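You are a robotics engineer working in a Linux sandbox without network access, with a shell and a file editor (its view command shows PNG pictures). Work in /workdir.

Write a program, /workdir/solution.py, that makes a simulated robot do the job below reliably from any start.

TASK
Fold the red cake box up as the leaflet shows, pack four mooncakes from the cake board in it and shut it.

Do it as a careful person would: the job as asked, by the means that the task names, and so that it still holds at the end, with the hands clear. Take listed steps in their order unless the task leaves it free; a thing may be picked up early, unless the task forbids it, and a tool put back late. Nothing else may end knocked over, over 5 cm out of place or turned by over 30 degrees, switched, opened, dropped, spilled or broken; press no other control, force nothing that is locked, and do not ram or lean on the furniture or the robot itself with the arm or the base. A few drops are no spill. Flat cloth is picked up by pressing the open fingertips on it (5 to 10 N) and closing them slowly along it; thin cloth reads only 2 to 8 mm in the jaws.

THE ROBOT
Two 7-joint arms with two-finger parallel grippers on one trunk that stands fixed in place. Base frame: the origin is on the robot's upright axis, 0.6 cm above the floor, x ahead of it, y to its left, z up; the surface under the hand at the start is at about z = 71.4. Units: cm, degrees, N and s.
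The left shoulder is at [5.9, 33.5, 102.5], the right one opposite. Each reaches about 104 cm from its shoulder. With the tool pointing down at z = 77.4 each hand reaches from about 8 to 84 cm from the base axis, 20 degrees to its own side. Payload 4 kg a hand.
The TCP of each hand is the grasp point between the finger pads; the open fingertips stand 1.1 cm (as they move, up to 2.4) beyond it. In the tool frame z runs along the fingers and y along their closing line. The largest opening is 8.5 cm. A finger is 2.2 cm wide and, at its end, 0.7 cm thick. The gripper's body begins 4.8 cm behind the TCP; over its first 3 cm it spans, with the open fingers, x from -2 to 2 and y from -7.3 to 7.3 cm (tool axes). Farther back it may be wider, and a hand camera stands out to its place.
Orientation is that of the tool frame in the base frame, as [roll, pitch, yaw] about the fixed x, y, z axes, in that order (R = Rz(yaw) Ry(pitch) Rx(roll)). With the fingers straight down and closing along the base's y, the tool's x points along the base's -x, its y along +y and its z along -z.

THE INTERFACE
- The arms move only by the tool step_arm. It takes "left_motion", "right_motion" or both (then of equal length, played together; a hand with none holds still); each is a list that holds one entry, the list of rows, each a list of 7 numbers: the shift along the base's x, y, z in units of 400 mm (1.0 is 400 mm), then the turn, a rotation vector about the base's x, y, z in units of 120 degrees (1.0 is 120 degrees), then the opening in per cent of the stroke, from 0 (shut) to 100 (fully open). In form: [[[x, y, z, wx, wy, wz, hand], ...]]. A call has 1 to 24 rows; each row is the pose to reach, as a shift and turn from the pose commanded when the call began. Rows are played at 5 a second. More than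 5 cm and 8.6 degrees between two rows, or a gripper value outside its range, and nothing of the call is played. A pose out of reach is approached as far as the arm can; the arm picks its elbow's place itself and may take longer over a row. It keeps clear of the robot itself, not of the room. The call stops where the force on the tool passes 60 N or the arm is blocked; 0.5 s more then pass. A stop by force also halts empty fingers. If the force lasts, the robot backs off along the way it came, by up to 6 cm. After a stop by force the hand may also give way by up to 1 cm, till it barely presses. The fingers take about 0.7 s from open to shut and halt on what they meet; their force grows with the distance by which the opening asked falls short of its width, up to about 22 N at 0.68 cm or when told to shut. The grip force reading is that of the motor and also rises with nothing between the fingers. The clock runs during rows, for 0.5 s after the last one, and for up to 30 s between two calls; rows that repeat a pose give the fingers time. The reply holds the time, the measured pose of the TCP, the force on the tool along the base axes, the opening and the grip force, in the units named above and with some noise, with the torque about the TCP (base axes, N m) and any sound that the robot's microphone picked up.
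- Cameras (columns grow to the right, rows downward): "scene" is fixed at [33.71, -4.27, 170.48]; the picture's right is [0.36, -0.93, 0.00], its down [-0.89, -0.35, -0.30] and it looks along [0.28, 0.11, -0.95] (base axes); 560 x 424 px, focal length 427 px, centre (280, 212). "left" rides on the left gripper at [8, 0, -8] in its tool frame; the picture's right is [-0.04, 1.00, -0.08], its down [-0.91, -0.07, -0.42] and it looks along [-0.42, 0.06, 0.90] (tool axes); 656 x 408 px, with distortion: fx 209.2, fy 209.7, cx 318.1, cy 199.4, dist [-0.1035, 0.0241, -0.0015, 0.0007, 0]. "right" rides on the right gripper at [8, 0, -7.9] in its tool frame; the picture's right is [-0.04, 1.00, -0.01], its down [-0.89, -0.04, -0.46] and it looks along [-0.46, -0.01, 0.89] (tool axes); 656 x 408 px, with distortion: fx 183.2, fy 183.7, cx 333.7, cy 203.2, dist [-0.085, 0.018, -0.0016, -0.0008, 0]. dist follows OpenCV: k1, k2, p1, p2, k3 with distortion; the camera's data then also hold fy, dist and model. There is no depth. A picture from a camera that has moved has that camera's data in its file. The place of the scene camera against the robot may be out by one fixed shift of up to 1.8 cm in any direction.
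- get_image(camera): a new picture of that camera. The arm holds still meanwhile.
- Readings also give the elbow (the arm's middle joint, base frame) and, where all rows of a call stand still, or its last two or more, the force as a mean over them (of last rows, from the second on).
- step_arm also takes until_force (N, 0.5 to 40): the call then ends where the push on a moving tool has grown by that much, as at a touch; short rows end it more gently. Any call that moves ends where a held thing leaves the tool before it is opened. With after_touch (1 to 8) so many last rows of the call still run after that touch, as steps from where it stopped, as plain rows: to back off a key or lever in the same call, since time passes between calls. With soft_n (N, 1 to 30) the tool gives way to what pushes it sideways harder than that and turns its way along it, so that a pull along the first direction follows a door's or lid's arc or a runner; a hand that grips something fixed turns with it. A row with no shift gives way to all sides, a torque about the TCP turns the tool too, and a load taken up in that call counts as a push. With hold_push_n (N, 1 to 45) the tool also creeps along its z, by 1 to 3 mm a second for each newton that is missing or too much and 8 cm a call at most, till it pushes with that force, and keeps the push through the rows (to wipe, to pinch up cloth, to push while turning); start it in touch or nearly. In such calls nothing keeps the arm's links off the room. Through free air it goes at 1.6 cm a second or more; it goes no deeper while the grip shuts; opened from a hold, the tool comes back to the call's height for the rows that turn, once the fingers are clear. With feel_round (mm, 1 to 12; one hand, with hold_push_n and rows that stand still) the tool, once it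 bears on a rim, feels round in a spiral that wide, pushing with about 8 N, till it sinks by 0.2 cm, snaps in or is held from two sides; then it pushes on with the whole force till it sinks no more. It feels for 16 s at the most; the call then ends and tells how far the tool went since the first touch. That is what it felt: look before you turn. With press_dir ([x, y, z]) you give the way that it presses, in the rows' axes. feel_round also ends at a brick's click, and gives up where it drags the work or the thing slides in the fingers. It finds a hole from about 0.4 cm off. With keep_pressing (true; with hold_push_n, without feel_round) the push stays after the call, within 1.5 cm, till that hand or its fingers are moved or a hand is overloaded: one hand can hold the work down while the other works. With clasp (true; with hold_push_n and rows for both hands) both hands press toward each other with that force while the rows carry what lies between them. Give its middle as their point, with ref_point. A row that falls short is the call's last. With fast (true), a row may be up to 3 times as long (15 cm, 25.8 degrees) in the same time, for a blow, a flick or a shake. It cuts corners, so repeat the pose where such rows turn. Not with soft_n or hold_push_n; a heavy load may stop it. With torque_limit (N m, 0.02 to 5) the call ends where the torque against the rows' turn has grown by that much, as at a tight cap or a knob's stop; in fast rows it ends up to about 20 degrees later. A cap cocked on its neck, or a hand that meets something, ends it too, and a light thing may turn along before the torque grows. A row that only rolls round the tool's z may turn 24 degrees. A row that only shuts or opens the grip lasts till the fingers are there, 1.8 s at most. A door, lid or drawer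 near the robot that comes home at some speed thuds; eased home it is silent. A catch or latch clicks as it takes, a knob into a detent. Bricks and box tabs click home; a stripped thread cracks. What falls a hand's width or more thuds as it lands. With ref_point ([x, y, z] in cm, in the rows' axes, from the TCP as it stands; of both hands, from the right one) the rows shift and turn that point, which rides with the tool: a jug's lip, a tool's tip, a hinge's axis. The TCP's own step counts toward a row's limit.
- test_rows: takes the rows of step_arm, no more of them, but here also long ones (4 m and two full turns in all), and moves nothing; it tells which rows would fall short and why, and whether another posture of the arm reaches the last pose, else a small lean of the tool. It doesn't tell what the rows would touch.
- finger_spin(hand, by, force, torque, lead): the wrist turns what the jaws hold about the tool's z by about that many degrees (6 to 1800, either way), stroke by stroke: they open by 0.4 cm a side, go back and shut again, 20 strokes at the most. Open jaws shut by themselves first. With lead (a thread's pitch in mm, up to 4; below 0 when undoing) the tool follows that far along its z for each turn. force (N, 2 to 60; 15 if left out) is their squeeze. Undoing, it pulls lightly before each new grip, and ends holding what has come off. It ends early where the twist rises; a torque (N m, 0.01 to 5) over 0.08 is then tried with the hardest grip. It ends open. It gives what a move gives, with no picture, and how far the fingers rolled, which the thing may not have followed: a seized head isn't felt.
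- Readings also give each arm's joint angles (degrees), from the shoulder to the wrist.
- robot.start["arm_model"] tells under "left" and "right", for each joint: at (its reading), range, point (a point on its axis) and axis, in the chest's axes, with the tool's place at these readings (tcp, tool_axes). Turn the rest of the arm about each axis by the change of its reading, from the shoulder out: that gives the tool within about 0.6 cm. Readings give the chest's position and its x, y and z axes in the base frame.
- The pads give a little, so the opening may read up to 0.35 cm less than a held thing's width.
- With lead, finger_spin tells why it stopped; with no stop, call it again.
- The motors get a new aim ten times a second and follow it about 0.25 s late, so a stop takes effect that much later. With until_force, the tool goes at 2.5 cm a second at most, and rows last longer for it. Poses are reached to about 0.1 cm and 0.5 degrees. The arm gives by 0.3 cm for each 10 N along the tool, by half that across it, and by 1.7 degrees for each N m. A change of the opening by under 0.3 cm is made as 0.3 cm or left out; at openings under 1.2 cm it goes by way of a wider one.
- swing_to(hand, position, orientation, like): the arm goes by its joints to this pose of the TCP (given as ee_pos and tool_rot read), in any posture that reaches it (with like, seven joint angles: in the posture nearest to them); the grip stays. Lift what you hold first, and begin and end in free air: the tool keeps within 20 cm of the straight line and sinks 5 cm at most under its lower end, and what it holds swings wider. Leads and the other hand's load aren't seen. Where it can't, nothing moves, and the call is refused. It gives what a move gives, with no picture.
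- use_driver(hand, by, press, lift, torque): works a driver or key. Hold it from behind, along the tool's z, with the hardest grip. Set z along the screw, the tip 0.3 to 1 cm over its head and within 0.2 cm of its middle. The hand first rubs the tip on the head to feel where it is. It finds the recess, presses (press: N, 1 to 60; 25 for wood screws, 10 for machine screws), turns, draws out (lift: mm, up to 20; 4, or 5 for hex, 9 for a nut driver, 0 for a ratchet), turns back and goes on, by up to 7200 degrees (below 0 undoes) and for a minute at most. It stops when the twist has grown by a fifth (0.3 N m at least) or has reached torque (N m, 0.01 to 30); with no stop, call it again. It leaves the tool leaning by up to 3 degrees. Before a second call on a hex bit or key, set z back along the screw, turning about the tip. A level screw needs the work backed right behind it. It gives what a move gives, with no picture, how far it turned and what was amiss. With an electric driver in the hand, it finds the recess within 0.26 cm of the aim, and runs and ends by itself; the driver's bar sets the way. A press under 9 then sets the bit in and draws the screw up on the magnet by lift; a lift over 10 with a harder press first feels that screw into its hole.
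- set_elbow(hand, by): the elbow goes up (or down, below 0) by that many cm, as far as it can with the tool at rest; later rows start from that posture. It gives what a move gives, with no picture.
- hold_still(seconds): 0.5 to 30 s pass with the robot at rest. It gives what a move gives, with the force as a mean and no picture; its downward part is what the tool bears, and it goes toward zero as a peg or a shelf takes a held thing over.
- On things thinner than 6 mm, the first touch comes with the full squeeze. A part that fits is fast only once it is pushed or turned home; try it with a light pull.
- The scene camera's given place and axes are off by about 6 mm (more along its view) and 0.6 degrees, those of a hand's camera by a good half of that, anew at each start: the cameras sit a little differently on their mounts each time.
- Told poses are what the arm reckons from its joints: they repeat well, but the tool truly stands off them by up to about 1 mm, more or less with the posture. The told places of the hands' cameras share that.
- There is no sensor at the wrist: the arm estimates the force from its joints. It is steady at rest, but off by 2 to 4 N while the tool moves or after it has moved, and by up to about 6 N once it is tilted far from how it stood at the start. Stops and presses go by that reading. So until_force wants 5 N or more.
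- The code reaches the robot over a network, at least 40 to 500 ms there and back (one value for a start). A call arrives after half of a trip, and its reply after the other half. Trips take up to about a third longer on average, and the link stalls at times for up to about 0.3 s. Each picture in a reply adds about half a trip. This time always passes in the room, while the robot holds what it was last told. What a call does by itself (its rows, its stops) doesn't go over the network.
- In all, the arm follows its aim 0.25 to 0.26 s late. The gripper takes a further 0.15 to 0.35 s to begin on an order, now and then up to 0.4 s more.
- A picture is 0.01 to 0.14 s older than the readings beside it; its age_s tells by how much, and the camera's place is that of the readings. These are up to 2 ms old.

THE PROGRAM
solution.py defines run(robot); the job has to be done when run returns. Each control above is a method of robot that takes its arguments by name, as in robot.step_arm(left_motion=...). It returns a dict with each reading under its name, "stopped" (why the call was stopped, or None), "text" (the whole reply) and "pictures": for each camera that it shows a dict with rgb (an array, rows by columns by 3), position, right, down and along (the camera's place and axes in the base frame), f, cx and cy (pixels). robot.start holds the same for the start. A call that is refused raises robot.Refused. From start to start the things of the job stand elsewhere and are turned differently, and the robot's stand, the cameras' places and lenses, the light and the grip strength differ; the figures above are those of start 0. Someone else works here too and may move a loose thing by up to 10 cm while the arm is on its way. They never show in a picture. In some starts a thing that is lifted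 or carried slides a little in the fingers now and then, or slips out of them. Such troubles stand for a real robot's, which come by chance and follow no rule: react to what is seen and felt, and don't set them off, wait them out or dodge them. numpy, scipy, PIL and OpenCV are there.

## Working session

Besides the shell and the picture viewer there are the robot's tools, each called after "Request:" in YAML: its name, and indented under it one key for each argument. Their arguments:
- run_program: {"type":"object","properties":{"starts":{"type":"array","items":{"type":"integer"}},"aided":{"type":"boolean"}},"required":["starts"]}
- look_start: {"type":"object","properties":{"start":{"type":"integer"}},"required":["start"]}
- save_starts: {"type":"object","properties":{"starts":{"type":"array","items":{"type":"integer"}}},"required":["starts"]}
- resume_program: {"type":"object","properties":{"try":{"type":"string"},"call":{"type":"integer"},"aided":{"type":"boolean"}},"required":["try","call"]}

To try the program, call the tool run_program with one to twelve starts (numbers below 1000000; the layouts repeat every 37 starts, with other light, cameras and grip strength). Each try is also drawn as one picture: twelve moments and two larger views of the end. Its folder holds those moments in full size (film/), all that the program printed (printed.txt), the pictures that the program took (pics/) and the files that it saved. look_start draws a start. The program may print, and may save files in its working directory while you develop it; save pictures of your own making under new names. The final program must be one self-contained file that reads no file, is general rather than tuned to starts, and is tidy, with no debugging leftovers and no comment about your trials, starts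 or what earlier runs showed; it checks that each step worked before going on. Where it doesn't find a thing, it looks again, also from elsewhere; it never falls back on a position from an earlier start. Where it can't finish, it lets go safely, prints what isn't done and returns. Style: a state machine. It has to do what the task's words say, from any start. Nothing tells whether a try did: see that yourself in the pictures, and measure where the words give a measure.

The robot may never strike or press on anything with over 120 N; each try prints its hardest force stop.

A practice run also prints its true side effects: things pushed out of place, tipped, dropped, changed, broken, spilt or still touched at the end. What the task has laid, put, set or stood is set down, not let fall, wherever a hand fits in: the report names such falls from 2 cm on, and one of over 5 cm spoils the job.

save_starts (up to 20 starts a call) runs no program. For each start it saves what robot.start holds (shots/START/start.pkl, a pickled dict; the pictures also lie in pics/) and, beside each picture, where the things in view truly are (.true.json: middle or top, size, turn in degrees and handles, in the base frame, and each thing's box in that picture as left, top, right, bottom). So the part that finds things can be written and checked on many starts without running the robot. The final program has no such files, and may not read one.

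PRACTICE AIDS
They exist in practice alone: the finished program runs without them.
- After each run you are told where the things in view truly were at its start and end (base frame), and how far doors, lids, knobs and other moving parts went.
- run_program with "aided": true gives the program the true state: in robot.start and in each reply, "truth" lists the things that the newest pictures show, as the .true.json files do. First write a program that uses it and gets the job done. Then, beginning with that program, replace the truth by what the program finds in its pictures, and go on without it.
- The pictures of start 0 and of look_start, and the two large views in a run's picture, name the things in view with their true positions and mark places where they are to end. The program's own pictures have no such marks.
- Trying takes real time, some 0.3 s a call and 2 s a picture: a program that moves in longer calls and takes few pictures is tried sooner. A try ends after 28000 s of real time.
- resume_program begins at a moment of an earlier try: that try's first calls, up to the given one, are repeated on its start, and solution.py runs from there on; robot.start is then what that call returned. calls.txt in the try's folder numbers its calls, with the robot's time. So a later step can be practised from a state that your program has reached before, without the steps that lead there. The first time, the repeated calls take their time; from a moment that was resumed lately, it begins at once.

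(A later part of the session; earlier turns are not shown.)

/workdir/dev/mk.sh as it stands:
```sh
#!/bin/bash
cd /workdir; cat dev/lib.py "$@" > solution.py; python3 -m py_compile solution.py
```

```bash
cd /workdir && cat src/p6_lid.py src/p7_pack.py src/p8_run.py
```

```text
class Lid(Workplace):
    """The states that raise the lid, fold its wings and flap, and shut it: pictures 6 to 8."""

    def from_the_left(self, point, roll=0):
        """A rotation that lays the left hand's fingers low, so that they get under the lid."""
        ex = self.box.ex
        return self.arms.in_reach(LEFT, point, turn(ex, -roll) @ leaning(upright(ex), -ex, 55), Z)

    def raise_lid(self):
        """Tip the tray by its front wall, put a finger under the lifted lid and push that upright."""
        arms = self.arms
        self.in_work = {'back': range(0, 61, 10)}

        def pinch(z, gap=0, tilt=0):
            foot, tipped = self.box.point(2.5, -8.3, 0), turn(self.box.ex, tilt)
            rotation = arms.in_reach(RIGHT, foot, upright(-self.box.ex), self.box.ey)
            return Pose(foot + tipped @ (0.5 * self.box.ey + z * Z), tipped @ rotation, gap)

        def low(x, y, z):
            return Pose(box.point(x, y, z), self.from_the_left(box.point(x, y, z)))

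        def arc(angle, x=-8.7):
            below = np.interp(angle, [35, 90], [2.6, 1.4])
            return low(x, *((END_Y, CARD / 2) + 14 * polar(angle) + below * polar(angle - 90)))

        self.approach(RIGHT, lambda: pinch(11, 3))
        arms.travel(RIGHT, pinch(9, 3), pinch(1, 3), step=1.5)
        arms.move(RIGHT, pinch(1), dwell=4)
        require(0.6 < arms.opening(RIGHT) < 1.3, 'the front wall is not between the fingers')
        box = self.look(LEFT)
        arms.travel(LEFT, low(-15, 19, 8))
        arms.move(RIGHT, *(pinch(1, tilt=tilt) for tilt in range(3, 22, 3)))
        arms.travel(LEFT, low(-8.5, 19, 7), step=2)
        arms.move(RIGHT, *(pinch(1, tilt=tilt) for tilt in range(18, -1, -2)), pinch(0.6))
        arms.move(LEFT, *map(arc, range(39, 89, 7)), step=1.5)
        arms.wait(3)
        arms.move(LEFT, *map(arc, (75, 60, 45, 35)), arc(35, -15), step=2)
        arms.move(RIGHT, pinch(0.8, 3), dwell=3)
        self.lift_off(RIGHT)
        require(self.inspect({'back': 35})['back'] > 20, 'the lid is not up')

    def fold_wing(self, hand):
        """Put a finger under the wing, press the lid down beside it and fold the wing over."""
        arms, holder, name = self.arms, OTHER[hand], hand + ' wing'
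        self.in_work = {name: range(0, 101, 20), 'back': range(15, 56, 10)}
        slid = np.zeros(3)

        def at(u, z, lean=35):
            outward = self.outward(hand)
            rotation = leaning(upright(-outward), outward, lean)
            point = self.box.point(0, 20.5, z) + (WING_X + u) * outward + slid
            return arms.reaching(hand, point, rotation, 1, rotation[:, 0])

        def arc(angle):
            radius = np.interp(angle, [50, 90, 150], [1.9, 2.4, 2.7])
            return at(*behind_panel(radius, angle), np.interp(angle, [60, 110], [35, 20]))

        def press(angle, height=1):
            point = box.point(0, *((END_Y, height) + 12 * polar(angle)))
            away = unit(self.outward(holder) + 0.7 * unit((arms.shoulders[holder] - point) * (1, 1, 0)))
            return arms.reaching(holder, point, out_of_the_way(holder, away))

        box = self.approach(hand, lambda: at(7, 9))
        top = box['back'] + 15
        arms.travel(hand, at(7, 8), at(6, 3), at(1.3, 1.5), step=2)
        arms.travel(holder, press(top, 6), press(top))
        arms.move(holder, *map(press, np.linspace(top, 0, 11)), press(0, -1.5), step=0.8)
        slid = (arms.measured(holder).tip - press(0).tip) * (1, 1, 0)
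        arms.move(hand, *map(arc, range(55, 176, 8)), step=0.7)
        arms.wait(4)
        arms.move(hand, *map(arc, (140, 115, 90, 70)), at(7, 9, 20), step=1.5)
        arms.move(holder, *map(press, np.linspace(0, top, 11)), press(top, 6), step=1.1)
        require(self.inspect({name: 90})[name] > 65, f'the {name} is not folded in')

    def fold_flap(self):
        """Draw the lid upright by its flap, grip the flap by its faces and bend it over."""
        arms = self.arms
        self.in_work = {'flap': range(0, 81, 20), 'back': range(15, 66, 10)}
        box = self.hold_floor(RIGHT, (2, 0), self.box.ex)
        slant = leaning(upright(box.ex), -box.ex, 15)

        def hook(angle, gap=8, above=0):
            """The far finger's pad just behind the flap's edge."""
            point = box.point(-1, *((END_Y, above - 1.9) + 23 * polar(angle)))
            rotation = arms.in_reach(LEFT, point - gap / 2 * box.ey, slant, box.ex)
            return Pose(point + rotation[:, 1] * gap / 2, rotation, gap)

        def face(angle, fold, gap=0, radius=1.4):
            point = (END_Y, CARD / 2) + (WALL + LID) * polar(angle) + radius * polar(angle + fold)
            point += max(gap - CARD, 0) / 2 * polar(angle + fold + 90)
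            return Pose(box.point(-1, *point), turn(box.ex, angle + fold - 90) @ slant, gap)

        start = box['back'] + 0.8 * box['lid'] - 8
        arms.travel(LEFT, hook(start, above=13).shifted(-12 * box.ex - 8 * box.ey), hook(start, above=11))
        arms.move(LEFT, *(hook(a, np.interp(a, [50, 86], [8, 3])) for a in np.linspace(start, 86, 11)), step=2)
        for gap in (2, 1, 0):
            arms.move(LEFT, face(87, 3, gap), dwell=2)
        require(0.1 < arms.opening(LEFT) < 0.6, 'the flap is not between the fingers')
        arms.move(LEFT, *(face(np.interp(f, [3, 70, 92], [87, 35, 32]), f) for f in np.linspace(9, 92, 15)), step=2)
        arms.move(LEFT, *(face(*step) for step in np.linspace((34, 85), (48, 52), 5)), step=2)
        arms.move(LEFT, face(48, 52, 2), dwell=4)
        arms.move(LEFT, face(48, 52, 2, 8), face(48, 52, 2, 8).shifted(-14 * box.ex - 8 * box.ey), step=2)
        self.lift_off(RIGHT)
        require(self.inspect({'flap': 45})['flap'] > 20, 'the flap is not folded')

    def shut_lid(self):
        """Bring the lid down with the left hand, while the right one tucks the flap in."""
        arms = self.arms
        self.in_work = {'back': range(30, 91, 15), 'lid': range(0, 91, 10), 'flap': (45, 90)}
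        slant = leaning(upright(-self.box.ey), self.box.ex, 15)
        box = self.hold(RIGHT, (-2, -7.9, 4.6), leaning(slant, -self.box.ey, 20), 0.8, -1)
        pinned = arms.aim[RIGHT]

        def sweep(angle, x=-4):
            """One finger leads the lid; as that comes down, the other one backs the back wall."""
            wall = np.interp(angle, [0, 48, 90, 125, 140, 180, 183], [0, 48, 80, 85, 90, 90, 92])
            lead = (END_Y + np.interp(angle, [110, 150], [0.55, 0]), 0) + WALL * polar(wall) + behind_panel(7.3, angle)
            lead += 4 * (polar(min(angle, 90)) - (0, 1))
            gap = np.interp(angle, [40, 110], [0, STROKE])
            roll = np.interp(angle, [100, 120, 150], [35, 55, 34] if box['lid'] > 25 else [0, 14, 34])
            if angle > 150:
                along, down = 8.7 - lead[0], lead[1] - 3
                gap, roll = np.hypot(along, down), np.degrees(np.arctan2(down, along))
            point = box.point(x, *(lead + gap / 2 * polar(-roll)))
            return Pose.by_corner(point, self.from_the_left(point, roll), -1, gap)

        def tuck(angle, droop, radius):
            """The finger's side against the flap, which droops from the lid's edge by this angle."""
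            point = (END_Y + 0.2, WALL) + LID * polar(angle) + behind_panel(radius, 180 + droop)
            return arms.reaching(RIGHT, box.point(-3, *point), leaning(slant, -box.ey, 5), -1)

        start = np.clip(box['back'] + box['lid'] - 16, 16, 140)
        arms.travel(LEFT, sweep(start, -13).shifted(7 * Z), sweep(start, -12))
        arms.move(LEFT, sweep(start, -6), *map(sweep, np.arange(start + 5, 130, 10)), step=1.5)
        arms.move(LEFT, sweep(140), sweep(152), step=0.7)
        require(arms.give(LEFT)[2] < 1.2, 'the wings do not go in')
        arms.move(RIGHT, pinned.shifted(1.6 * Z), pinned.shifted(2.7 * Z - 1.6 * box.ey), step=0.5)
        arms.move(RIGHT, pinned.shifted(5 * Z - 4 * box.ey), tuck(152, 15, 6), tuck(152, 20, 4.4))
        arms.move(RIGHT, *(tuck(152, droop, 4.2) for droop in range(30, 71, 10)), step=0.5)
        for angle, *flap in ((156, 88, 3.8), (162, 100, 3.2), (168, 104, 2.5)):
            arms.move_both({LEFT: sweep(angle), RIGHT: tuck(angle, *flap)}, 4)
        arms.move(LEFT, sweep(174), step=0.4)
        require(arms.give(LEFT)[2] < 1.2, 'the lid does not go down')
        arms.move(RIGHT, pinned.shifted(1.7 * Z - 1.1 * box.ey), pinned.shifted(5 * Z - 4 * box.ey), step=0.5)
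        arms.move(LEFT, sweep(180), sweep(181), step=0.4, dwell=3)
        arms.move(LEFT, sweep(181).shifted(3 * Z), step=0.5)
        arms.move(LEFT, sweep(181).shifted(10 * Z), step=2)
        self.lift_off(RIGHT)
        arms.wait(5)
        box = self.inspect({'back': 90, 'lid': 90, 'flap': 90})
        require(box['back'] + box['lid'] > 174 and box['flap'] > 65, 'the lid is not shut')


class Packing(Workplace):
    """The state that packs the cakes, one at a time, with the right hand."""

    SLOTS = vec((-3.2, 3.5), (3.2, 3.5), (-3.2, -2.95), (3.2, -2.95))
    WALLS = along_outline([(-7.5, -7.3), (7.5, -7.3), (7.5, 7.7), (-7.5, 7.7)], 0.5)[0]
    CAKE_LOOKOUTS = ((62, -18), (46, -24), (40, -8), (68, 2), (56, -32))
    GENTLE_GRIP, NOTCH = 2.2, 0.06
    sample_cake = None
    rounds = 0

    def in_box(self, point):
        return np.all(abs((point - self.box.origin) @ self.box.axes[:, :2]) < SIDE_X)

    def see_cakes(self):
        """The cakes that the right hand's camera shows, wherever they stand.

        One that is not clearly on the board gets a height that suits both board and table.
        """
        view, table_z = self.view(RIGHT), self.box['z']
        height = table_z + BOARD + CAKE_HEIGHT / 2
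        self.sample_cake = self.sample_cake or next(iter(spot_cakes(view, height)), None)
        if not self.sample_cake:
            return []
        board, cakes = np.median(self.sample_cake.surroundings, 0), []
        for patch in spot_cakes(view, height, self.sample_cake.colour):
            on_board = np.mean(np.linalg.norm(patch.surroundings - board, axis=1) < 0.15) > 0.45
            base = CARD if self.in_box(patch.place) else BOARD if on_board else 0.6 * BOARD
            cakes.append(measure_cake(view, vec(*patch.place[:2], table_z + base)))
        return cakes

    def search_cakes(self):
        for x, y in self.CAKE_LOOKOUTS:
            self.arms.travel(RIGHT, self.arms.reaching(RIGHT, vec(x, y, self.box['z'] + 22), upright(-X)))
            cakes = [cake for cake in self.see_cakes() if not self.in_box(cake.foot)]
            if cakes:
                return cakes
        raise Setback('there is no further cake in sight')

    def look_into_box(self):
        """The free slots, the cakes in the box, and those of them that are off the slots."""
        self.park(LEFT)
        box = self.look(LEFT)
        self.arms.travel(RIGHT, self.arms.reaching(RIGHT, box.point(4, 0, 17), upright(-box.ex)))
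        cakes = [cake for cake in self.see_cakes() if self.in_box(cake.foot)]
        slots = placed(self.SLOTS, box.pose)[0]
        distances = np.array([np.linalg.norm(slots - cake.foot[:2], axis=1) for cake in cakes]).reshape(-1, 4)
        seated = distances < 1.3
        return self.SLOTS[~seated.any(0)], cakes, [c for c, s in zip(cakes, seated.any(1)) if not s]

    def plan_grip(self, cake, cakes):
        """The awkwardness and rotation of the best grip on a cake: pads level, fingers clear."""
        rims = [other.foot[:2] + CAKE_RADIUS * ROUND for other in cakes if other is not cake]
        obstacles = np.vstack([placed(self.WALLS, self.box.pose)[0], *rims])

        def rated(azimuth):
            rotation = self.arms.in_reach(RIGHT, cake.foot + 9 * Z, upright(heading(azimuth)))
            fingers = cake.foot + np.outer((-1, 1), rotation[:, 1]) * (CAKE_RADIUS + 1.2)
            room = np.linalg.norm(fingers[:, None, :2] - obstacles, axis=-1).min()
            return max(2.8 - room, 0) ** 2 + (6 * rotation[2, 1]) ** 2 + abs(azimuth - 45) / 300, rotation

        return min(map(rated, range(-45, 136, 10)), key=first)

    def around(self, foot, rotation, gap):
        """The pose that has the pads on either side of a cake which stands at foot."""
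        return Pose(foot + CAKE_HEIGHT / 2 * Z + 0.5 * rotation[:, 2], rotation, gap)

    def take_cake(self, choice, cakes):
        """Close the fingers, little by little, on the one of choice that is the easiest to get at."""
        arms = self.arms
        cake = min(choice, key=lambda c: self.plan_grip(c, cakes)[0] + np.linalg.norm(c.foot - self.box.origin) / 40)
        for _ in range(TRIES):
            rotation, before = self.plan_grip(cake, cakes)[1], cake.foot
            arms.travel(RIGHT, self.around(before + 9 * Z, rotation, STROKE))
            cakes = self.see_cakes()
            require(cakes, 'the cake has gone')
            cake = min(cakes, key=lambda c: np.linalg.norm(c.foot - before))
            if np.linalg.norm(cake.foot - before) < 1.5:
                break
        else:
            raise Setback('the cake does not stay in its place')
        width = np.clip(2 * cake.radius + 0.65, 4.7, 5.5)
        arms.move(RIGHT, self.around(cake.foot - 5 * rotation[:, 2], rotation, width + 1.2), dwell=2)
        grip = self.around(cake.foot, rotation, width)
        arms.travel(RIGHT, grip.opened(width + 1.2), step=0.8)
        for gap in np.arange(width + 0.3, width - 1.3, -self.NOTCH):
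            arms.move(RIGHT, grip.opened(gap + 0.5), grip.opened(gap), dwell=2)
            if arms.squeeze(RIGHT) > self.GENTLE_GRIP:
                return cake
        raise Setback('there is no cake between the fingers')

    def carry_in(self, cake, slot):
        """Carry the cake low over the table, lift it over the wall and set it down in the slot."""
        arms = self.arms
        _, taken, gap = arms.aim[RIGHT]
        rotation = arms.in_reach(RIGHT, self.box.point(*slot, 4), upright(unit(self.box.ey - self.box.ex)))
        dip = CAKE_RADIUS * np.linalg.norm((rotation @ taken[2])[:2])

        def over(x, y, z, wider=0):
            return self.around(self.box.point(x, y, z), rotation, gap + wider)

        if self.in_box(cake.foot):
            arms.move(RIGHT, arms.aim[RIGHT].shifted(3.6 * Z), over(*slot, 4), step=1, carrying=True)
        else:
            lifted = self.around(vec(*cake.foot[:2], self.box['z'] + 4.8), taken, gap)
            arms.move(RIGHT, lifted, step=1, carrying=True)
            arms.move(RIGHT, over(13, slot[1], 4.8 + dip), step=2.5, carrying=True)
            before = self.look(LEFT).origin
            high = 5.3 + dip + before[2] + BOARD - cake.foot[2]
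            arms.move(RIGHT, over(11, slot[1], high), over(4, slot[1], high), over(*slot, high - 1),
                      step=2, carrying=True)
            require(np.linalg.norm(self.look(LEFT).origin - before) < 1.5, 'the box has been moved')
        arms.move(RIGHT, over(*slot, CARD - 0.1), step=0.6, dwell=1)
        arms.move(RIGHT, over(*slot, CARD - 0.1, 0.8), dwell=3)
        arms.move(RIGHT, arms.aim[RIGHT].shifted(-8 * rotation[:, 2]), step=1.5)

    def put_back(self, grip):
        above = (pose.shifted((self.box['z'] + 7 - pose.tip[2]) * Z) for pose in (self.arms.aim[RIGHT], grip))
        self.arms.move(RIGHT, *above, grip, step=1)

    def pack_cakes(self):
        free, inside, astray = self.look_into_box()
        if not len(free):
            return None
        self.rounds += 1
        require(self.rounds <= 3 * len(self.SLOTS), 'the cakes do not get into their places')
        cakes = inside if astray else self.search_cakes()
        cake = self.take_cake(astray or cakes, cakes)
        grip = self.arms.aim[RIGHT]
        try:
            self.carry_in(cake, free[0])
        except Setback as trouble:
            if not isinstance(trouble, Slipped):
                self.put_back(grip)
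            raise
        return AGAIN


class Job(Survey, Tray, Lid, Packing):
    """The state machine. A state that meets a setback lets go, looks again and has another try."""

    def states(self):
        return {
            'find the box': self.find_box,
            'feel the table': self.feel_table,
            'map the table': self.map_table,
            'fold one side up': self.fold_first_side,
            'turn the box to the hands': partial(self.slide_box, FOR_WALLS, FOR_FRONT, FOR_LID),
            'fold the other side up': self.fold_second_side,
            'fold the right front ear in': partial(self.fold_ear, RIGHT, 'front'),
            'fold the right back ear in': partial(self.fold_ear, RIGHT, 'back'),
            'fold the left front ear in': partial(self.fold_ear, LEFT, 'front'),
            'fold the left back ear in': partial(self.fold_ear, LEFT, 'back'),
            'make room for the front': partial(self.slide_box, FOR_FRONT, FOR_LID),
            'fold the front wall up': self.fold_front,
            'roll the inner wall in': self.roll_inner_wall,
            'make room for the lid': partial(self.slide_box, FOR_LID, FOR_PACKING),
            'raise the lid': self.raise_lid,
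            'fold the left wing in': partial(self.fold_wing, LEFT),
            'fold the right wing in': partial(self.fold_wing, RIGHT),
            'fold the flap': self.fold_flap,
            'bring the box to the cakes': partial(self.slide_box, FOR_PACKING),
            'pack the cakes': self.pack_cakes,
            'shut the lid': self.shut_lid,
        }

    def run(self):
        actions = self.states()
        order = [*actions, DONE]
        state, setbacks = order[0], 0
        while state != DONE:
            try:
                if self.in_work:
                    self.inspect()
                if actions[state]() != AGAIN:
                    state = order[order.index(state) + 1]
                setbacks, self.in_work = 0, {}
            except (Setback, self.robot.Refused) as trouble:
                print(f'Setback at "{state}": {trouble}')
                self.let_go()
                setbacks += 1
                if setbacks == TRIES:
                    print('Not done:', '; '.join(order[order.index(state):-1]))
                    return
        print('The box is folded, packed and shut.')


def run(robot):
    Job(robot).run()
```

```bash
cd /workdir && cat src/p9_dev.py; cat mk.sh; cat tools/peek.sh tools/sum.sh tools/log.sh; ls runs | tail -20
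```

```text
# ======================= development hooks
import pickle, os, traceback
np.set_printoptions(precision=2, suppress=True, linewidth=220)
TN = {'front wall': 'front', 'wall top': 'rim', 'inner wall': 'inner', 'back wall': 'back', 'lid flap': 'flap', 'left lid wing': 'left wing', 'right lid wing': 'right wing'}
def short(n): return ''.join(w[0] for w in n.split()).upper() if ' ' in n else n[:2]
class Spy:
    def __init__(s, r): s.r = r; s.start = r.start; s.Refused = r.Refused; s.n = 0; s.th = {}; s.cakes = []; s.pics = []; s.log = []
    def __getattr__(s, k):
        def f(**kw):
            rep = getattr(s.r, k)(**kw); s.n += 1
            if k == 'get_image':
                s.pics.append((kw['camera'], s.n, rep['pictures'][kw['camera']]['position']))
                t = rep.get('truth') or []
                if isinstance(t, dict): t = t.get('things', t)
                s.cakes = [q for q in t if q['name'] == 'mooncake']
                for q in t: n = q['name'].replace('red cake box ', ''); s.th[TN.get(n, n)] = q
            else:
                s.th = {}; s.pics = []
                t = [l for l in rep['text'].split('\n') if not l.startswith(('left_', 'right_', 'chest', 'time'))]
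                t = [l for l in t if re.search('stopped|reach|heard|clear|short|block', l)]
                if t: print(f'   [{s.n}] !!', ' | '.join(t)[:260])
            return rep
        return f
def truth_pose(th):
    PIV = {'left side': (-7.65, 0), 'right side': (7.65, 0), 'front': (0, -8.15), 'back': (0, 8.15)}
    m = [v for k, v in PIV.items() if k in th]; w = [th[k]['pivot'][:2] for k in PIV if k in th]
    if 'red cake box' in th: m.append((0, 0)); w.append(th['red cake box']['centre'][:2])
    if len(m) < 2: return None
    m = np.array(m, float); w = np.array(w); mc = m - m.mean(0); wc = w - w.mean(0)
    a = np.degrees(np.arctan2((mc[:, 0] * wc[:, 1] - mc[:, 1] * wc[:, 0]).sum(), (mc * wc).sum()))
    return vec(*(w.mean(0) - turn(Z, a)[:2, :2] @ m.mean(0)), a)
_look = Workplace.look; _agree = View.agreement; AG = []
def agreement(v, b): a = _agree(v, b); AG.append(a); return a
View.agreement = agreement
def look(self, *hands, **kw):
    r = self.robot; prior = self.box; AG.clear(); r.pics = []; loose = set(self.loose)
    try: return _look(self, *hands, **kw)
    finally:
        tp = truth_pose(r.th); b = self.box; ang = {k: v['now'] for k, v in r.th.items() if 'now' in v}
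        err = '' if tp is None else 'err %s %.1f' % ((b.pose - tp)[:2] @ b.axes[:2, :2], wrap(b['yaw'] - tp[2]))
        show = [k for k in PANELS if k in (kw.get('folds') or ()) or abs(ang.get(k, b[k]) - b[k]) > 8]
        print(f' [{r.n}] look', ''.join(h[0] for h in hands), np.round(b.pose, 1), err, 'ag', np.round(AG, 2), ' '.join(f"{short(k)}={b[k]:.0f}/{ang.get(k, np.nan):.0f}" for k in show), ('TILT %s' % r.th['red cake box']['tilt']) if r.th.get('red cake box', {}).get('tilt') else '')
        r.log.append(dict(n=r.n, pics=r.pics, prior=prior.state, fit=b.state, kw=kw, loose=loose, pose=tp, ang=ang, mounts=dict(self.mounts), levels=dict(self.red_levels)))
Workplace.look = look
_see = Packing.see_cakes
def see_cakes(self):
    r = self.robot; r.pics = []; got = _see(self); T = [vec(*q['centre']) for q in r.cakes]; txt = []
    for c in got:
        q = min(r.cakes, key=lambda q: np.linalg.norm(q['centre'][:2] - c.foot[:2]), default=None)
        txt.append('%s' % np.round(c.foot, 1) if q is None else '%s dD%.1f' % (np.round(c.foot - vec(*q['centre'][:2], q['foot_top_z'][0]), 1), 2 * c.radius - q['size'][0]))
    print(f' [{r.n}] cakes {len(got)}/{len(T)}', ' '.join(txt), 'IN', *[np.round((t - self.box.origin) @ self.box.axes, 1) for t in T if self.in_box(t)])
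    r.log.append(dict(n=r.n, pics=r.pics, fit=self.box.state, cakes=r.cakes, sample=self.sample_cake and tuple(self.sample_cake), mounts=dict(self.mounts), levels=dict(self.red_levels)))
    if CHEAT: got += [Cake(vec(*q['centre'][:2], q['foot_top_z'][0]), 2.3) for q in r.cakes if self.in_box(vec(*q['centre'])) and all(np.linalg.norm(q['centre'][:2] - c.foot[:2]) > 2 for c in got)]
    return got
Packing.see_cakes = see_cakes
CHEAT = False
_play = Arms.play
PEEK = set(); NOW = [0]; SHOWN = {}; JOB = []
def play(self, paths, **kw):
    try: return _play(self, paths, **kw)
    finally:
        r = self.robot; b = JOB[0].box
        for h in paths:
            g = self.give(h); q = self.reply[h + '_joint angles']; tip = self.measured(h).tip
            if b: tip, g = (tip - b.origin) @ b.axes, g @ b.axes
            print(f'      .[{r.n}] {h[0]}', np.round(tip, 1), 'give', g, 'gap', self.opening(h), self.reply[h + '_grip_force'], '# q', np.round(q).astype(int), 'el', np.round(self.reply[h + '_elbow']).astype(int))
        if NOW[0] in PEEK and tip[2] < 10:
            r.get_image(camera=h); t = r.th.get('red cake box', {}); tp = truth_pose(r.th)
            print('      >', '' if tp is None else np.round(np.r_[(tp - b.pose)[:2] @ b.axes[:2, :2], wrap(tp[2] - b['yaw'])], 1), t.get('tilt') or '', ' '.join(f"{short(k)}={v['now']:.0f}" for k, v in sorted(r.th.items()) if 'now' in v and abs(v['now'] - SHOWN.get(k, 0)) > 1.5 and not SHOWN.update({k: v['now']})))
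Arms.play = play
_states = Job.states
def states(self):
    acts = _states(self); out = {}
    for i, (k, f) in enumerate(acts.items()):
        def g(i=i, k=k, f=f):
            print(f'=== {i} {k} (after call {self.robot.n})'); snap(self, i); NOW[0] = i
            try: res = f()
            except Setback:
                if i in PEEK: raise RuntimeError(traceback.format_exc().split('\n')[-2]) from None
                raise
            if 'calib' in k or 'map' in k: print('   mounts', self.mounts, self.red_levels, 'z %.2f' % self.box['z'], self.robot.th.get('red cake box', {}).get('centre'), 'edge', self.table.edge)
            return res
        if FROM <= i <= TO: out[k] = g
    return out
def snap(self, i):
    d = {k: v for k, v in vars(self).items() if k not in ('robot', 'arms', 'box', 'table', 'sample_cake')}
    if not os.path.exists(f'state{i}.pkl'): pickle.dump((d, self.box and self.box.state, self.table and vars(self.table), self.robot.n), open(f'state{i}.pkl', 'wb'))
Job.states = states
def run(robot):
    global FROM, TO, STATE
    spy = Spy(robot); job = Job(spy); JOB.append(job)
    if ':' in STATE:
        def off(c):
            n = pickle.load(open(f'/workdir/runs/{c[0]}/state{c[1]}.pkl', 'rb'))[3]
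            t = [float(l.split()[1]) for l in open(f'/workdir/runs/{c[0]}/calls.txt') if l.split()[0] == str(n)]
            return abs(t[0] - robot.start['time_s'])
        c = min((c.split(':') for c in STATE.split(',')), key=off); STATE, FROM, TO = c[0], int(c[1]), int(c[2])
    if STATE:
        d, b, t, spy.n = pickle.load(open(f'/workdir/runs/{STATE}/state{FROM}.pkl', 'rb')); vars(job).update(d); job.box = Box(**b)
        if t: job.table = TableMap.__new__(TableMap); vars(job.table).update(t)
    try: job.run(); snap(job, TO + 1); print('=== end after call', spy.n)
    except Exception: t = traceback.format_exc().split('\n'); print(*t[-2 if 'Setback' in t[-2] else -7:], sep='\n')
    finally:
        pickle.dump(spy.log, open('looks.pkl', 'wb')); print(' ' * 3000)
#!/bin/bash
# mk.sh            -> final program ; mk.sh FROM TO [STATE] [TRIES] -> with dev hooks
cd /workdir
if [ -z "$1" ]; then cat src/p[0-8]_*.py > solution.py; else cat src/p[0-9]_*.py > solution.py; echo "FROM, TO, STATE = $1, $2, '$3'" >> solution.py; echo "PEEK = [$4]" >> solution.py; fi
python3 -m py_compile solution.py
#!/bin/bash
# peek.sh RUN STATE SKIP : moves with the truth after each on one line
/workdir/tools/log.sh $1 zzz | sed -n "/=== $2 /,\$p" | tail -n +${3:-1} | grep -v "left the tool$" | awk '/^ >/{printf " %s",$0;next}{printf "\n%s",$0}' | sed 's/give //; s/gap //; s/^ \.\[[0-9]*\]//; s/\b0\././g' | cut -c1-150
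#!/bin/bash
# sum.sh NNN : setbacks and the last looks of each try of a run
for d in /workdir/runs/$1_*; do r=$(basename $d); echo "## $r"; /workdir/tools/log.sh $r > /tmp/l.txt
grep -E "Setback|Not done|Error|thud" /tmp/l.txt | cut -c1-120 | uniq -c | sed 's/^ *//'; grep " cakes " /tmp/l.txt | grep IN | tail -1 | sed 's/^ *\(\[[0-9]*\] cakes ...\).*IN/\1/'; grep "look lr" /tmp/l.txt | tail -1; done
#!/bin/bash
# log.sh RUNDIR [pattern-to-drop] ; Q=1 keeps joints
grep -v '^ *$' /workdir/runs/$1/printed.txt | grep -v "${2:-^      [.>]}" | if [ -z "$Q" ]; then sed 's/ # q.*//'; else cat; fi | sed 's/  */ /g; s/\[ /[/g; s/ \]/]/g; s/; the commanded pose.*//; s/, approached as far as the arm can//; s/ (1 is at the shoulder)//' | cut -c1-${W:-170}
058_start32
058_start36
058_start9
059_start2
060_start32
061_start16
062_start0
062_start10
062_start11
062_start12
062_start2
062_start25
062_start29
062_start3
062_start35
062_start4
062_start5
062_start7
063_start12
064_start11
```

```bash
cd /workdir && tools/peek.sh 063_start12 12 1; echo; echo; tools/peek.sh 064_start11 12 1
```

```text
=== 12 roll the inner wall in (after call 197)
 r [19.7 -3.4 17.] [-.02 -.05 -.04] .0 41.4
 l [-1.2 1.6 12.] [-. . -.01] .0 58.1
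 [200] look r [50.8 7.1 -82.7] err [-.03 .37] .3 ag [.76 .78] in=55/41 
 l [-1.2 1.7 .9] [.01 .06 -.06] .0 59.0  > [. -.4 -.3] fr=45 in=41 LBE=90 LFE=89 LS=85 RBE=90 RFE=91 RS=88 ri=8
 l [-1. 1.9 .3] [.21 .25 1.81] .0 58.3  > [.3 -.1 -.3] LBE=85
 [205] look r [51.1 6.9 -82.7] err [-.09 .46] .4 ag [.73 .74] in=55/41 
 r [2.3 -16.2 10.7] [-.03 -.04 -.02] 3.6 .1
 r [2.3 -16.3 5.7] [-.04 -.09 .01] 3.6 .1  > [.1 -.4 -.2] 
 r [2.3 -12.7 6.5] [-.02 -.03 .03] 3.6 .1  > [.1 -.4 -.2] fr=58 in=44
 r [2.3 -10.3 7.4] [-.01 -.07 .01] 3.6 .1  > [.1 -.4 -.2] fr=73
 r [2.2 -8.8 7.6] [-.08 -.06 .01] 3.6 .2  > [.1 -.4 -.2] fr=78 in=50 ri=10
 r [2.3 -7.7 7.] [-.01 -.1 -.01] 3.6 .1  > [.1 -.4 -.2] fr=83 in=56
 r [2.3 -6.9 6.3] [-.05 .04 .38] 3.6 .8  > [.1 -.4 -.2] fr=88 in=60 ri=14
 r [2.1 -7.1 5.3] [-.22 -.35 .62] 3.77 6.3  > [.1 -.2 -.1] fr=92 RFE=114 ri=24
 r [1.9 -7. 4.4] [-.36 -.3 .72] 3.54 7.5  > [.1 .2 .5] in=62 RFE=112 ri=43
 r [1.9 -6.8 3.7] [-.36 .24 .62] 2.58 2.1  > [.2 .2 .5] fr=90 LS=87 RFE=91 ri=72
 r [1.9 -7.1 3.3] [-.37 .23 .57] 2.65 45.2  > [.2 .2 .5] fr=88 in=52 LS=90 ri=95
 r [2.1 -7.4 3.1] [-.19 .22 .17] 2.65 10.9  > [.3 . .5] in=67 ri=93
 r [2.2 -7.4 3.4] [-.08 .3 .1] 2.65 11.4  > [.3 -.2 .5] 
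 r [2.2 -7.4 3.4] [-.08 .55 .33] 2.65 58.0  > [.3 -.2 .3] 
 r [2.2 -7.5 2.9] [-.11 .5 .4] 2.65 58.9  > [.4 -.2 .1] in=64 ri=95
 r [2.2 -6.8 2.9] [-.09 .97 1.1] 2.65 58.0  > [.4 -.2 .5] in=53 ri=88
 r [2.2 -6.8 3.] [-.07 .04 .19] 3.16 .0  > [.4 -.3 .3] fr=86 ri=84
 r [2.1 -6.6 2.] [-.23 .17 .72] 3.26 4.5  > [.4 -.3 .3] fr=88 in=48 RS=90 ri=96
 r [2. -6.6 2.] [-.24 .49 .69] 3.26 51.7  > [.4 -.3 .3] 
 r [2.1 -6.7 2.] [-.21 .69 .43] 3.26 50.8  > [.5 -.4 .1] in=50 ri=94
 r [2.2 -7.2 2.3] [-.05 .63 .25] 3.26 51.5  > [.5 -.4 -.2] in=59 ri=89
 r [2.3 -7.2 2.3] [-.04 .57 .14] 3.26 51.6  > [.5 -.4 -.2] in=62 ri=86
RuntimeError: <run_path>.Setback: the inner wall jams



=== 12 roll the inner wall in (after call 270)
 r [20. -1.5 17.1] [.06 -.02 .09] .0 33.6
 l [-1.1 1.6 12.] [.06 .02 -.] .0 34.7
 [273] look r [54.2 15.9 -88.7] err [.01 -.01] .2 ag [.88] 
 l [-1.2 1.7 1.1] [.02 .11 .07] .0 34.3  > [-. . -.2] fr=48 in=18 LBE=90 LFE=90 LS=85 RBE=90 RFE=90 RS=87 ri=3
 l [-1. 2. .3] [.18 .42 1.84] .0 34.6  > [.2 .5 -.2] 
 [278] look r [54.6 15.8 -88.8] err [-.02 -.05] .1 ag [.83 .83] 
 r [2.5 -16.2 10.7] [.16 .03 .05] 3.6 .0
 r [2.4 -16.1 5.8] [.12 .07 .1] 3.6 .1  > [. .1 -.1] 
 r [2.5 -12.7 6.6] [.22 -.02 .09] 3.6 .1  > [. .1 -.1] fr=69
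 r [2.5 -10.2 7.4] [.18 .02 .06] 3.56 .0  > [. .1 -.1] fr=84 in=20 ri=5
 r [2.4 -8.7 7.6] [.1 -.04 -.01] 3.6 .0  > [. .1 -.1] fr=90 in=24 ri=7
 r [2.4 -7.7 7.] [.1 -.06 -.02] 3.6 .0  > [. .1 -.1] in=33 ri=13
 r [2.4 -6.9 6.1] [.1 .03 .19] 3.6 .1  > [. .1 -.1] in=42 ri=23
 r [2.4 -6.6 4.9] [.11 .11 .24] 3.6 .5  > [. .1 -.1] in=45 LFE=92 RFE=92 ri=39
 r [2.4 -6.6 3.9] [.06 .14 .27] 3.32 .4  > [-. .3 .1] in=52 LFE=98 RFE=101 ri=52
 r [2.3 -6.9 3.2] [.04 .11 .09] 2.65 1.3  > [. .4 .2] fr=88 in=55 LFE=91 LS=88 RFE=91 ri=77
 r [2.3 -7.1 2.8] [-.01 .15 .09] 1.96 2.8  > [. .4 .2] in=65 RS=89 ri=89
 r [2.3 -7.4 3.] [.04 .19 -.01] 2.44 1.7  > [. .3 -.1] in=62 LS=90 ri=94
 r [2.4 -7.4 3.3] [.12 .25 .05] 2.52 5.9  > [.1 .2 .1] in=66
 r [2.4 -7.7 3.6] [.1 .29 .51] 1.81 10.6  > [. .2 -.1] in=102 ri=71
 r [2.3 -7.9 2.4] [.04 .09 -.12] 1.83 4.6  > [. .2 -.3] fr=90 in=105
 r [2.3 -7.8 2.1] [-.02 .03 .31] .97 6.8  > [. .2 -.3] in=103 ri=78
 l [-1.4 1.1 .7] [-.03 -.08 -.21] .0 34.7  > [-.2 . .1] 
 l [-1.4 1.2 11.8] [.02 -.01 -.16] .0 34.8
 l [-4.6 -7.7 5.9] [.05 -.04 -.14] .0 34.7  > [-.2 .1 -.1] in=101 ri=80
 [316] !! heard: click, click
 l [-4.6 -7.3 4.9] [.07 -.12 .72] .0 34.5  > [-.1 .1 -.3] in=91 ri=90
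 l [-4.6 -7.3 4.9] [.07 -.11 1.68] .0 34.0  > [-.1 .1 -.3] 
 l [-4.6 -7.3 4.9] [.08 -.1 1.68] .0 34.6  > [-.1 .1 -.3] 
 r [2.3 -7.9 2.] [-.01 -.12 -.1] 2.93 .1  > [-. .1 -.5] in=89
 r [14.3 -8. 14.] [.02 -.14 -.07] 2.93 .0
 l [-4.7 -7.2 5.4] [.03 -. -.19] .0 34.3  > [-.1 .2 -.5] 
 l [-4.7 -7.2 11.8] [.01 -.02 -.18] .0 34.4
 l [-20. -.6 16.8] [-.02 -.05 -.16] .0 34.2
 r [20. -1.5 16.9] [-.04 -.07 -.1] .0 32.0
 [332] look lr [54.8 15.9 -89.] err [. -.01] .2 ag [.94 .89] fr=89/89 ri=87/90 in=93/89 
The box is folded, packed and shut.
=== end after call 332
```

```bash
cd /workdir && cat tools/ov.py | head -40; python3 tools/ov.py 062_start12 197 200 203 2>&1 | tail -3; tools/log.sh 062_start12 | sed -n '/=== 11/,/=== 13/p' | head -14
```

```text
# ov.py RUN n [n...] : overlay of the fitted model for the looks at these calls
import sys,pickle,glob,json; sys.path.insert(0,'/workdir/tools')
from cam import loadpic
exec(''.join(open(f).read() for f in sorted(glob.glob('/workdir/src/p[0-8]_*.py'))))
np.set_printoptions(precision=2,suppress=True,linewidth=200)
def looks(run):
    L=pickle.load(open(f'/workdir/runs/{run}/looks.pkl','rb')); F={}
    for f in sorted(glob.glob(f'/workdir/runs/{run}/pics/*.png')):
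        F.setdefault(tuple(np.round(json.load(open(f[:-3]+'json'))['position'],2)),[]).append(f)
    for l in L:
        l['files']=[]
        for h,n,p in l['pics']:
            k=min(F,key=lambda k:np.abs(np.array(k)-p).sum()); l['files'].append((h,F[k].pop(0) if len(F[k])>1 else F[k][0]))
    return L
def views(l):
    vs=[]
    for h,f in l['files']:
        v=View(loadpic(f),l['mounts'][h]); v.set_red_level(l['levels'][h]); vs.append(v)
    return vs
def overlay(v,box):
    im=np.clip(v.rgb[:,:,::-1]*1.25,0,255).astype(np.uint8).copy()
    e=(v.score>0)^ndimage.binary_erosion(v.score>0); im[e]=(255,255,0); im[v.score==0]=im[v.score==0]//2+(60,0,0)
    for p in v.outline(box)[1]: cv2.circle(im,tuple(np.round(p).astype(int)),1,(0,255,0),-1)
    return im
def mont(ims,cols=3,sc=.75):
    while len(ims)%cols: ims.append(ims[0]*0)
    cv2.imwrite('/workdir/v/a.png',cv2.resize(np.vstack([np.hstack(ims[i:i+cols]) for i in range(0,len(ims),cols)]),None,fx=sc,fy=sc,interpolation=cv2.INTER_AREA))
if __name__=='__main__':
    ims=[]
    for a in sys.argv[1:]:
        if '_' in a: L=looks(a); continue
        for l in L:
            if l['n']==int(a): ims+=[overlay(v,Box(**l['fit'])) for v in views(l)]
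    mont(ims,min(3,len(ims)) if len(ims)!=4 else 2)
=== 11 fold the front wall up (after call 170)
 [173] look r [50.3 7. -82.7] err [-0.04 -0.07] 0.2 ag [0.88] 
 [176] look r [50.5 6.9 -82.8] err [-0.09 -0.06] 0.1 ag [0.83 0.83] 
 [197] look lr [50.5 7.1 -82.8] err [-0.05 0.06] 0.1 ag [0.96 0.7 0.96 0.7] fr=39/45 in=55/41 
=== 12 roll the inner wall in (after call 197)
 [200] look r [50.8 7.1 -82.7] err [-0.08 0.39] 0.2 ag [0.76 0.76] in=55/41 
 [203] look r [51.1 6.9 -82.5] err [-0.05 0.37] 0.2 ag [0.79 0.79] in=55/41 
 [207] !! stopped in row 3 (right hand): the held thing left the tool
 [209] !! stopped in row 4 (right hand): the held thing left the tool
 [213] !! stopped in row 5 (right hand): the held thing left the tool
Setback at "roll the inner wall in": the inner wall jams
 [231] look lr [50.8 6.5 -83.4] err [-0.02 -0.01] -0.1 ag [0.98 0.95] fr=53/52 ri=30/56 in=69/42 LBE=91/82 
=== 12 roll the inner wall in (after call 231)
 [235] look r [50.7 6.6 -83.3] err [-0.07 -0.09] -0.0 ag [0.91] ri=30/56 in=69/42 LBE=91/82 
```

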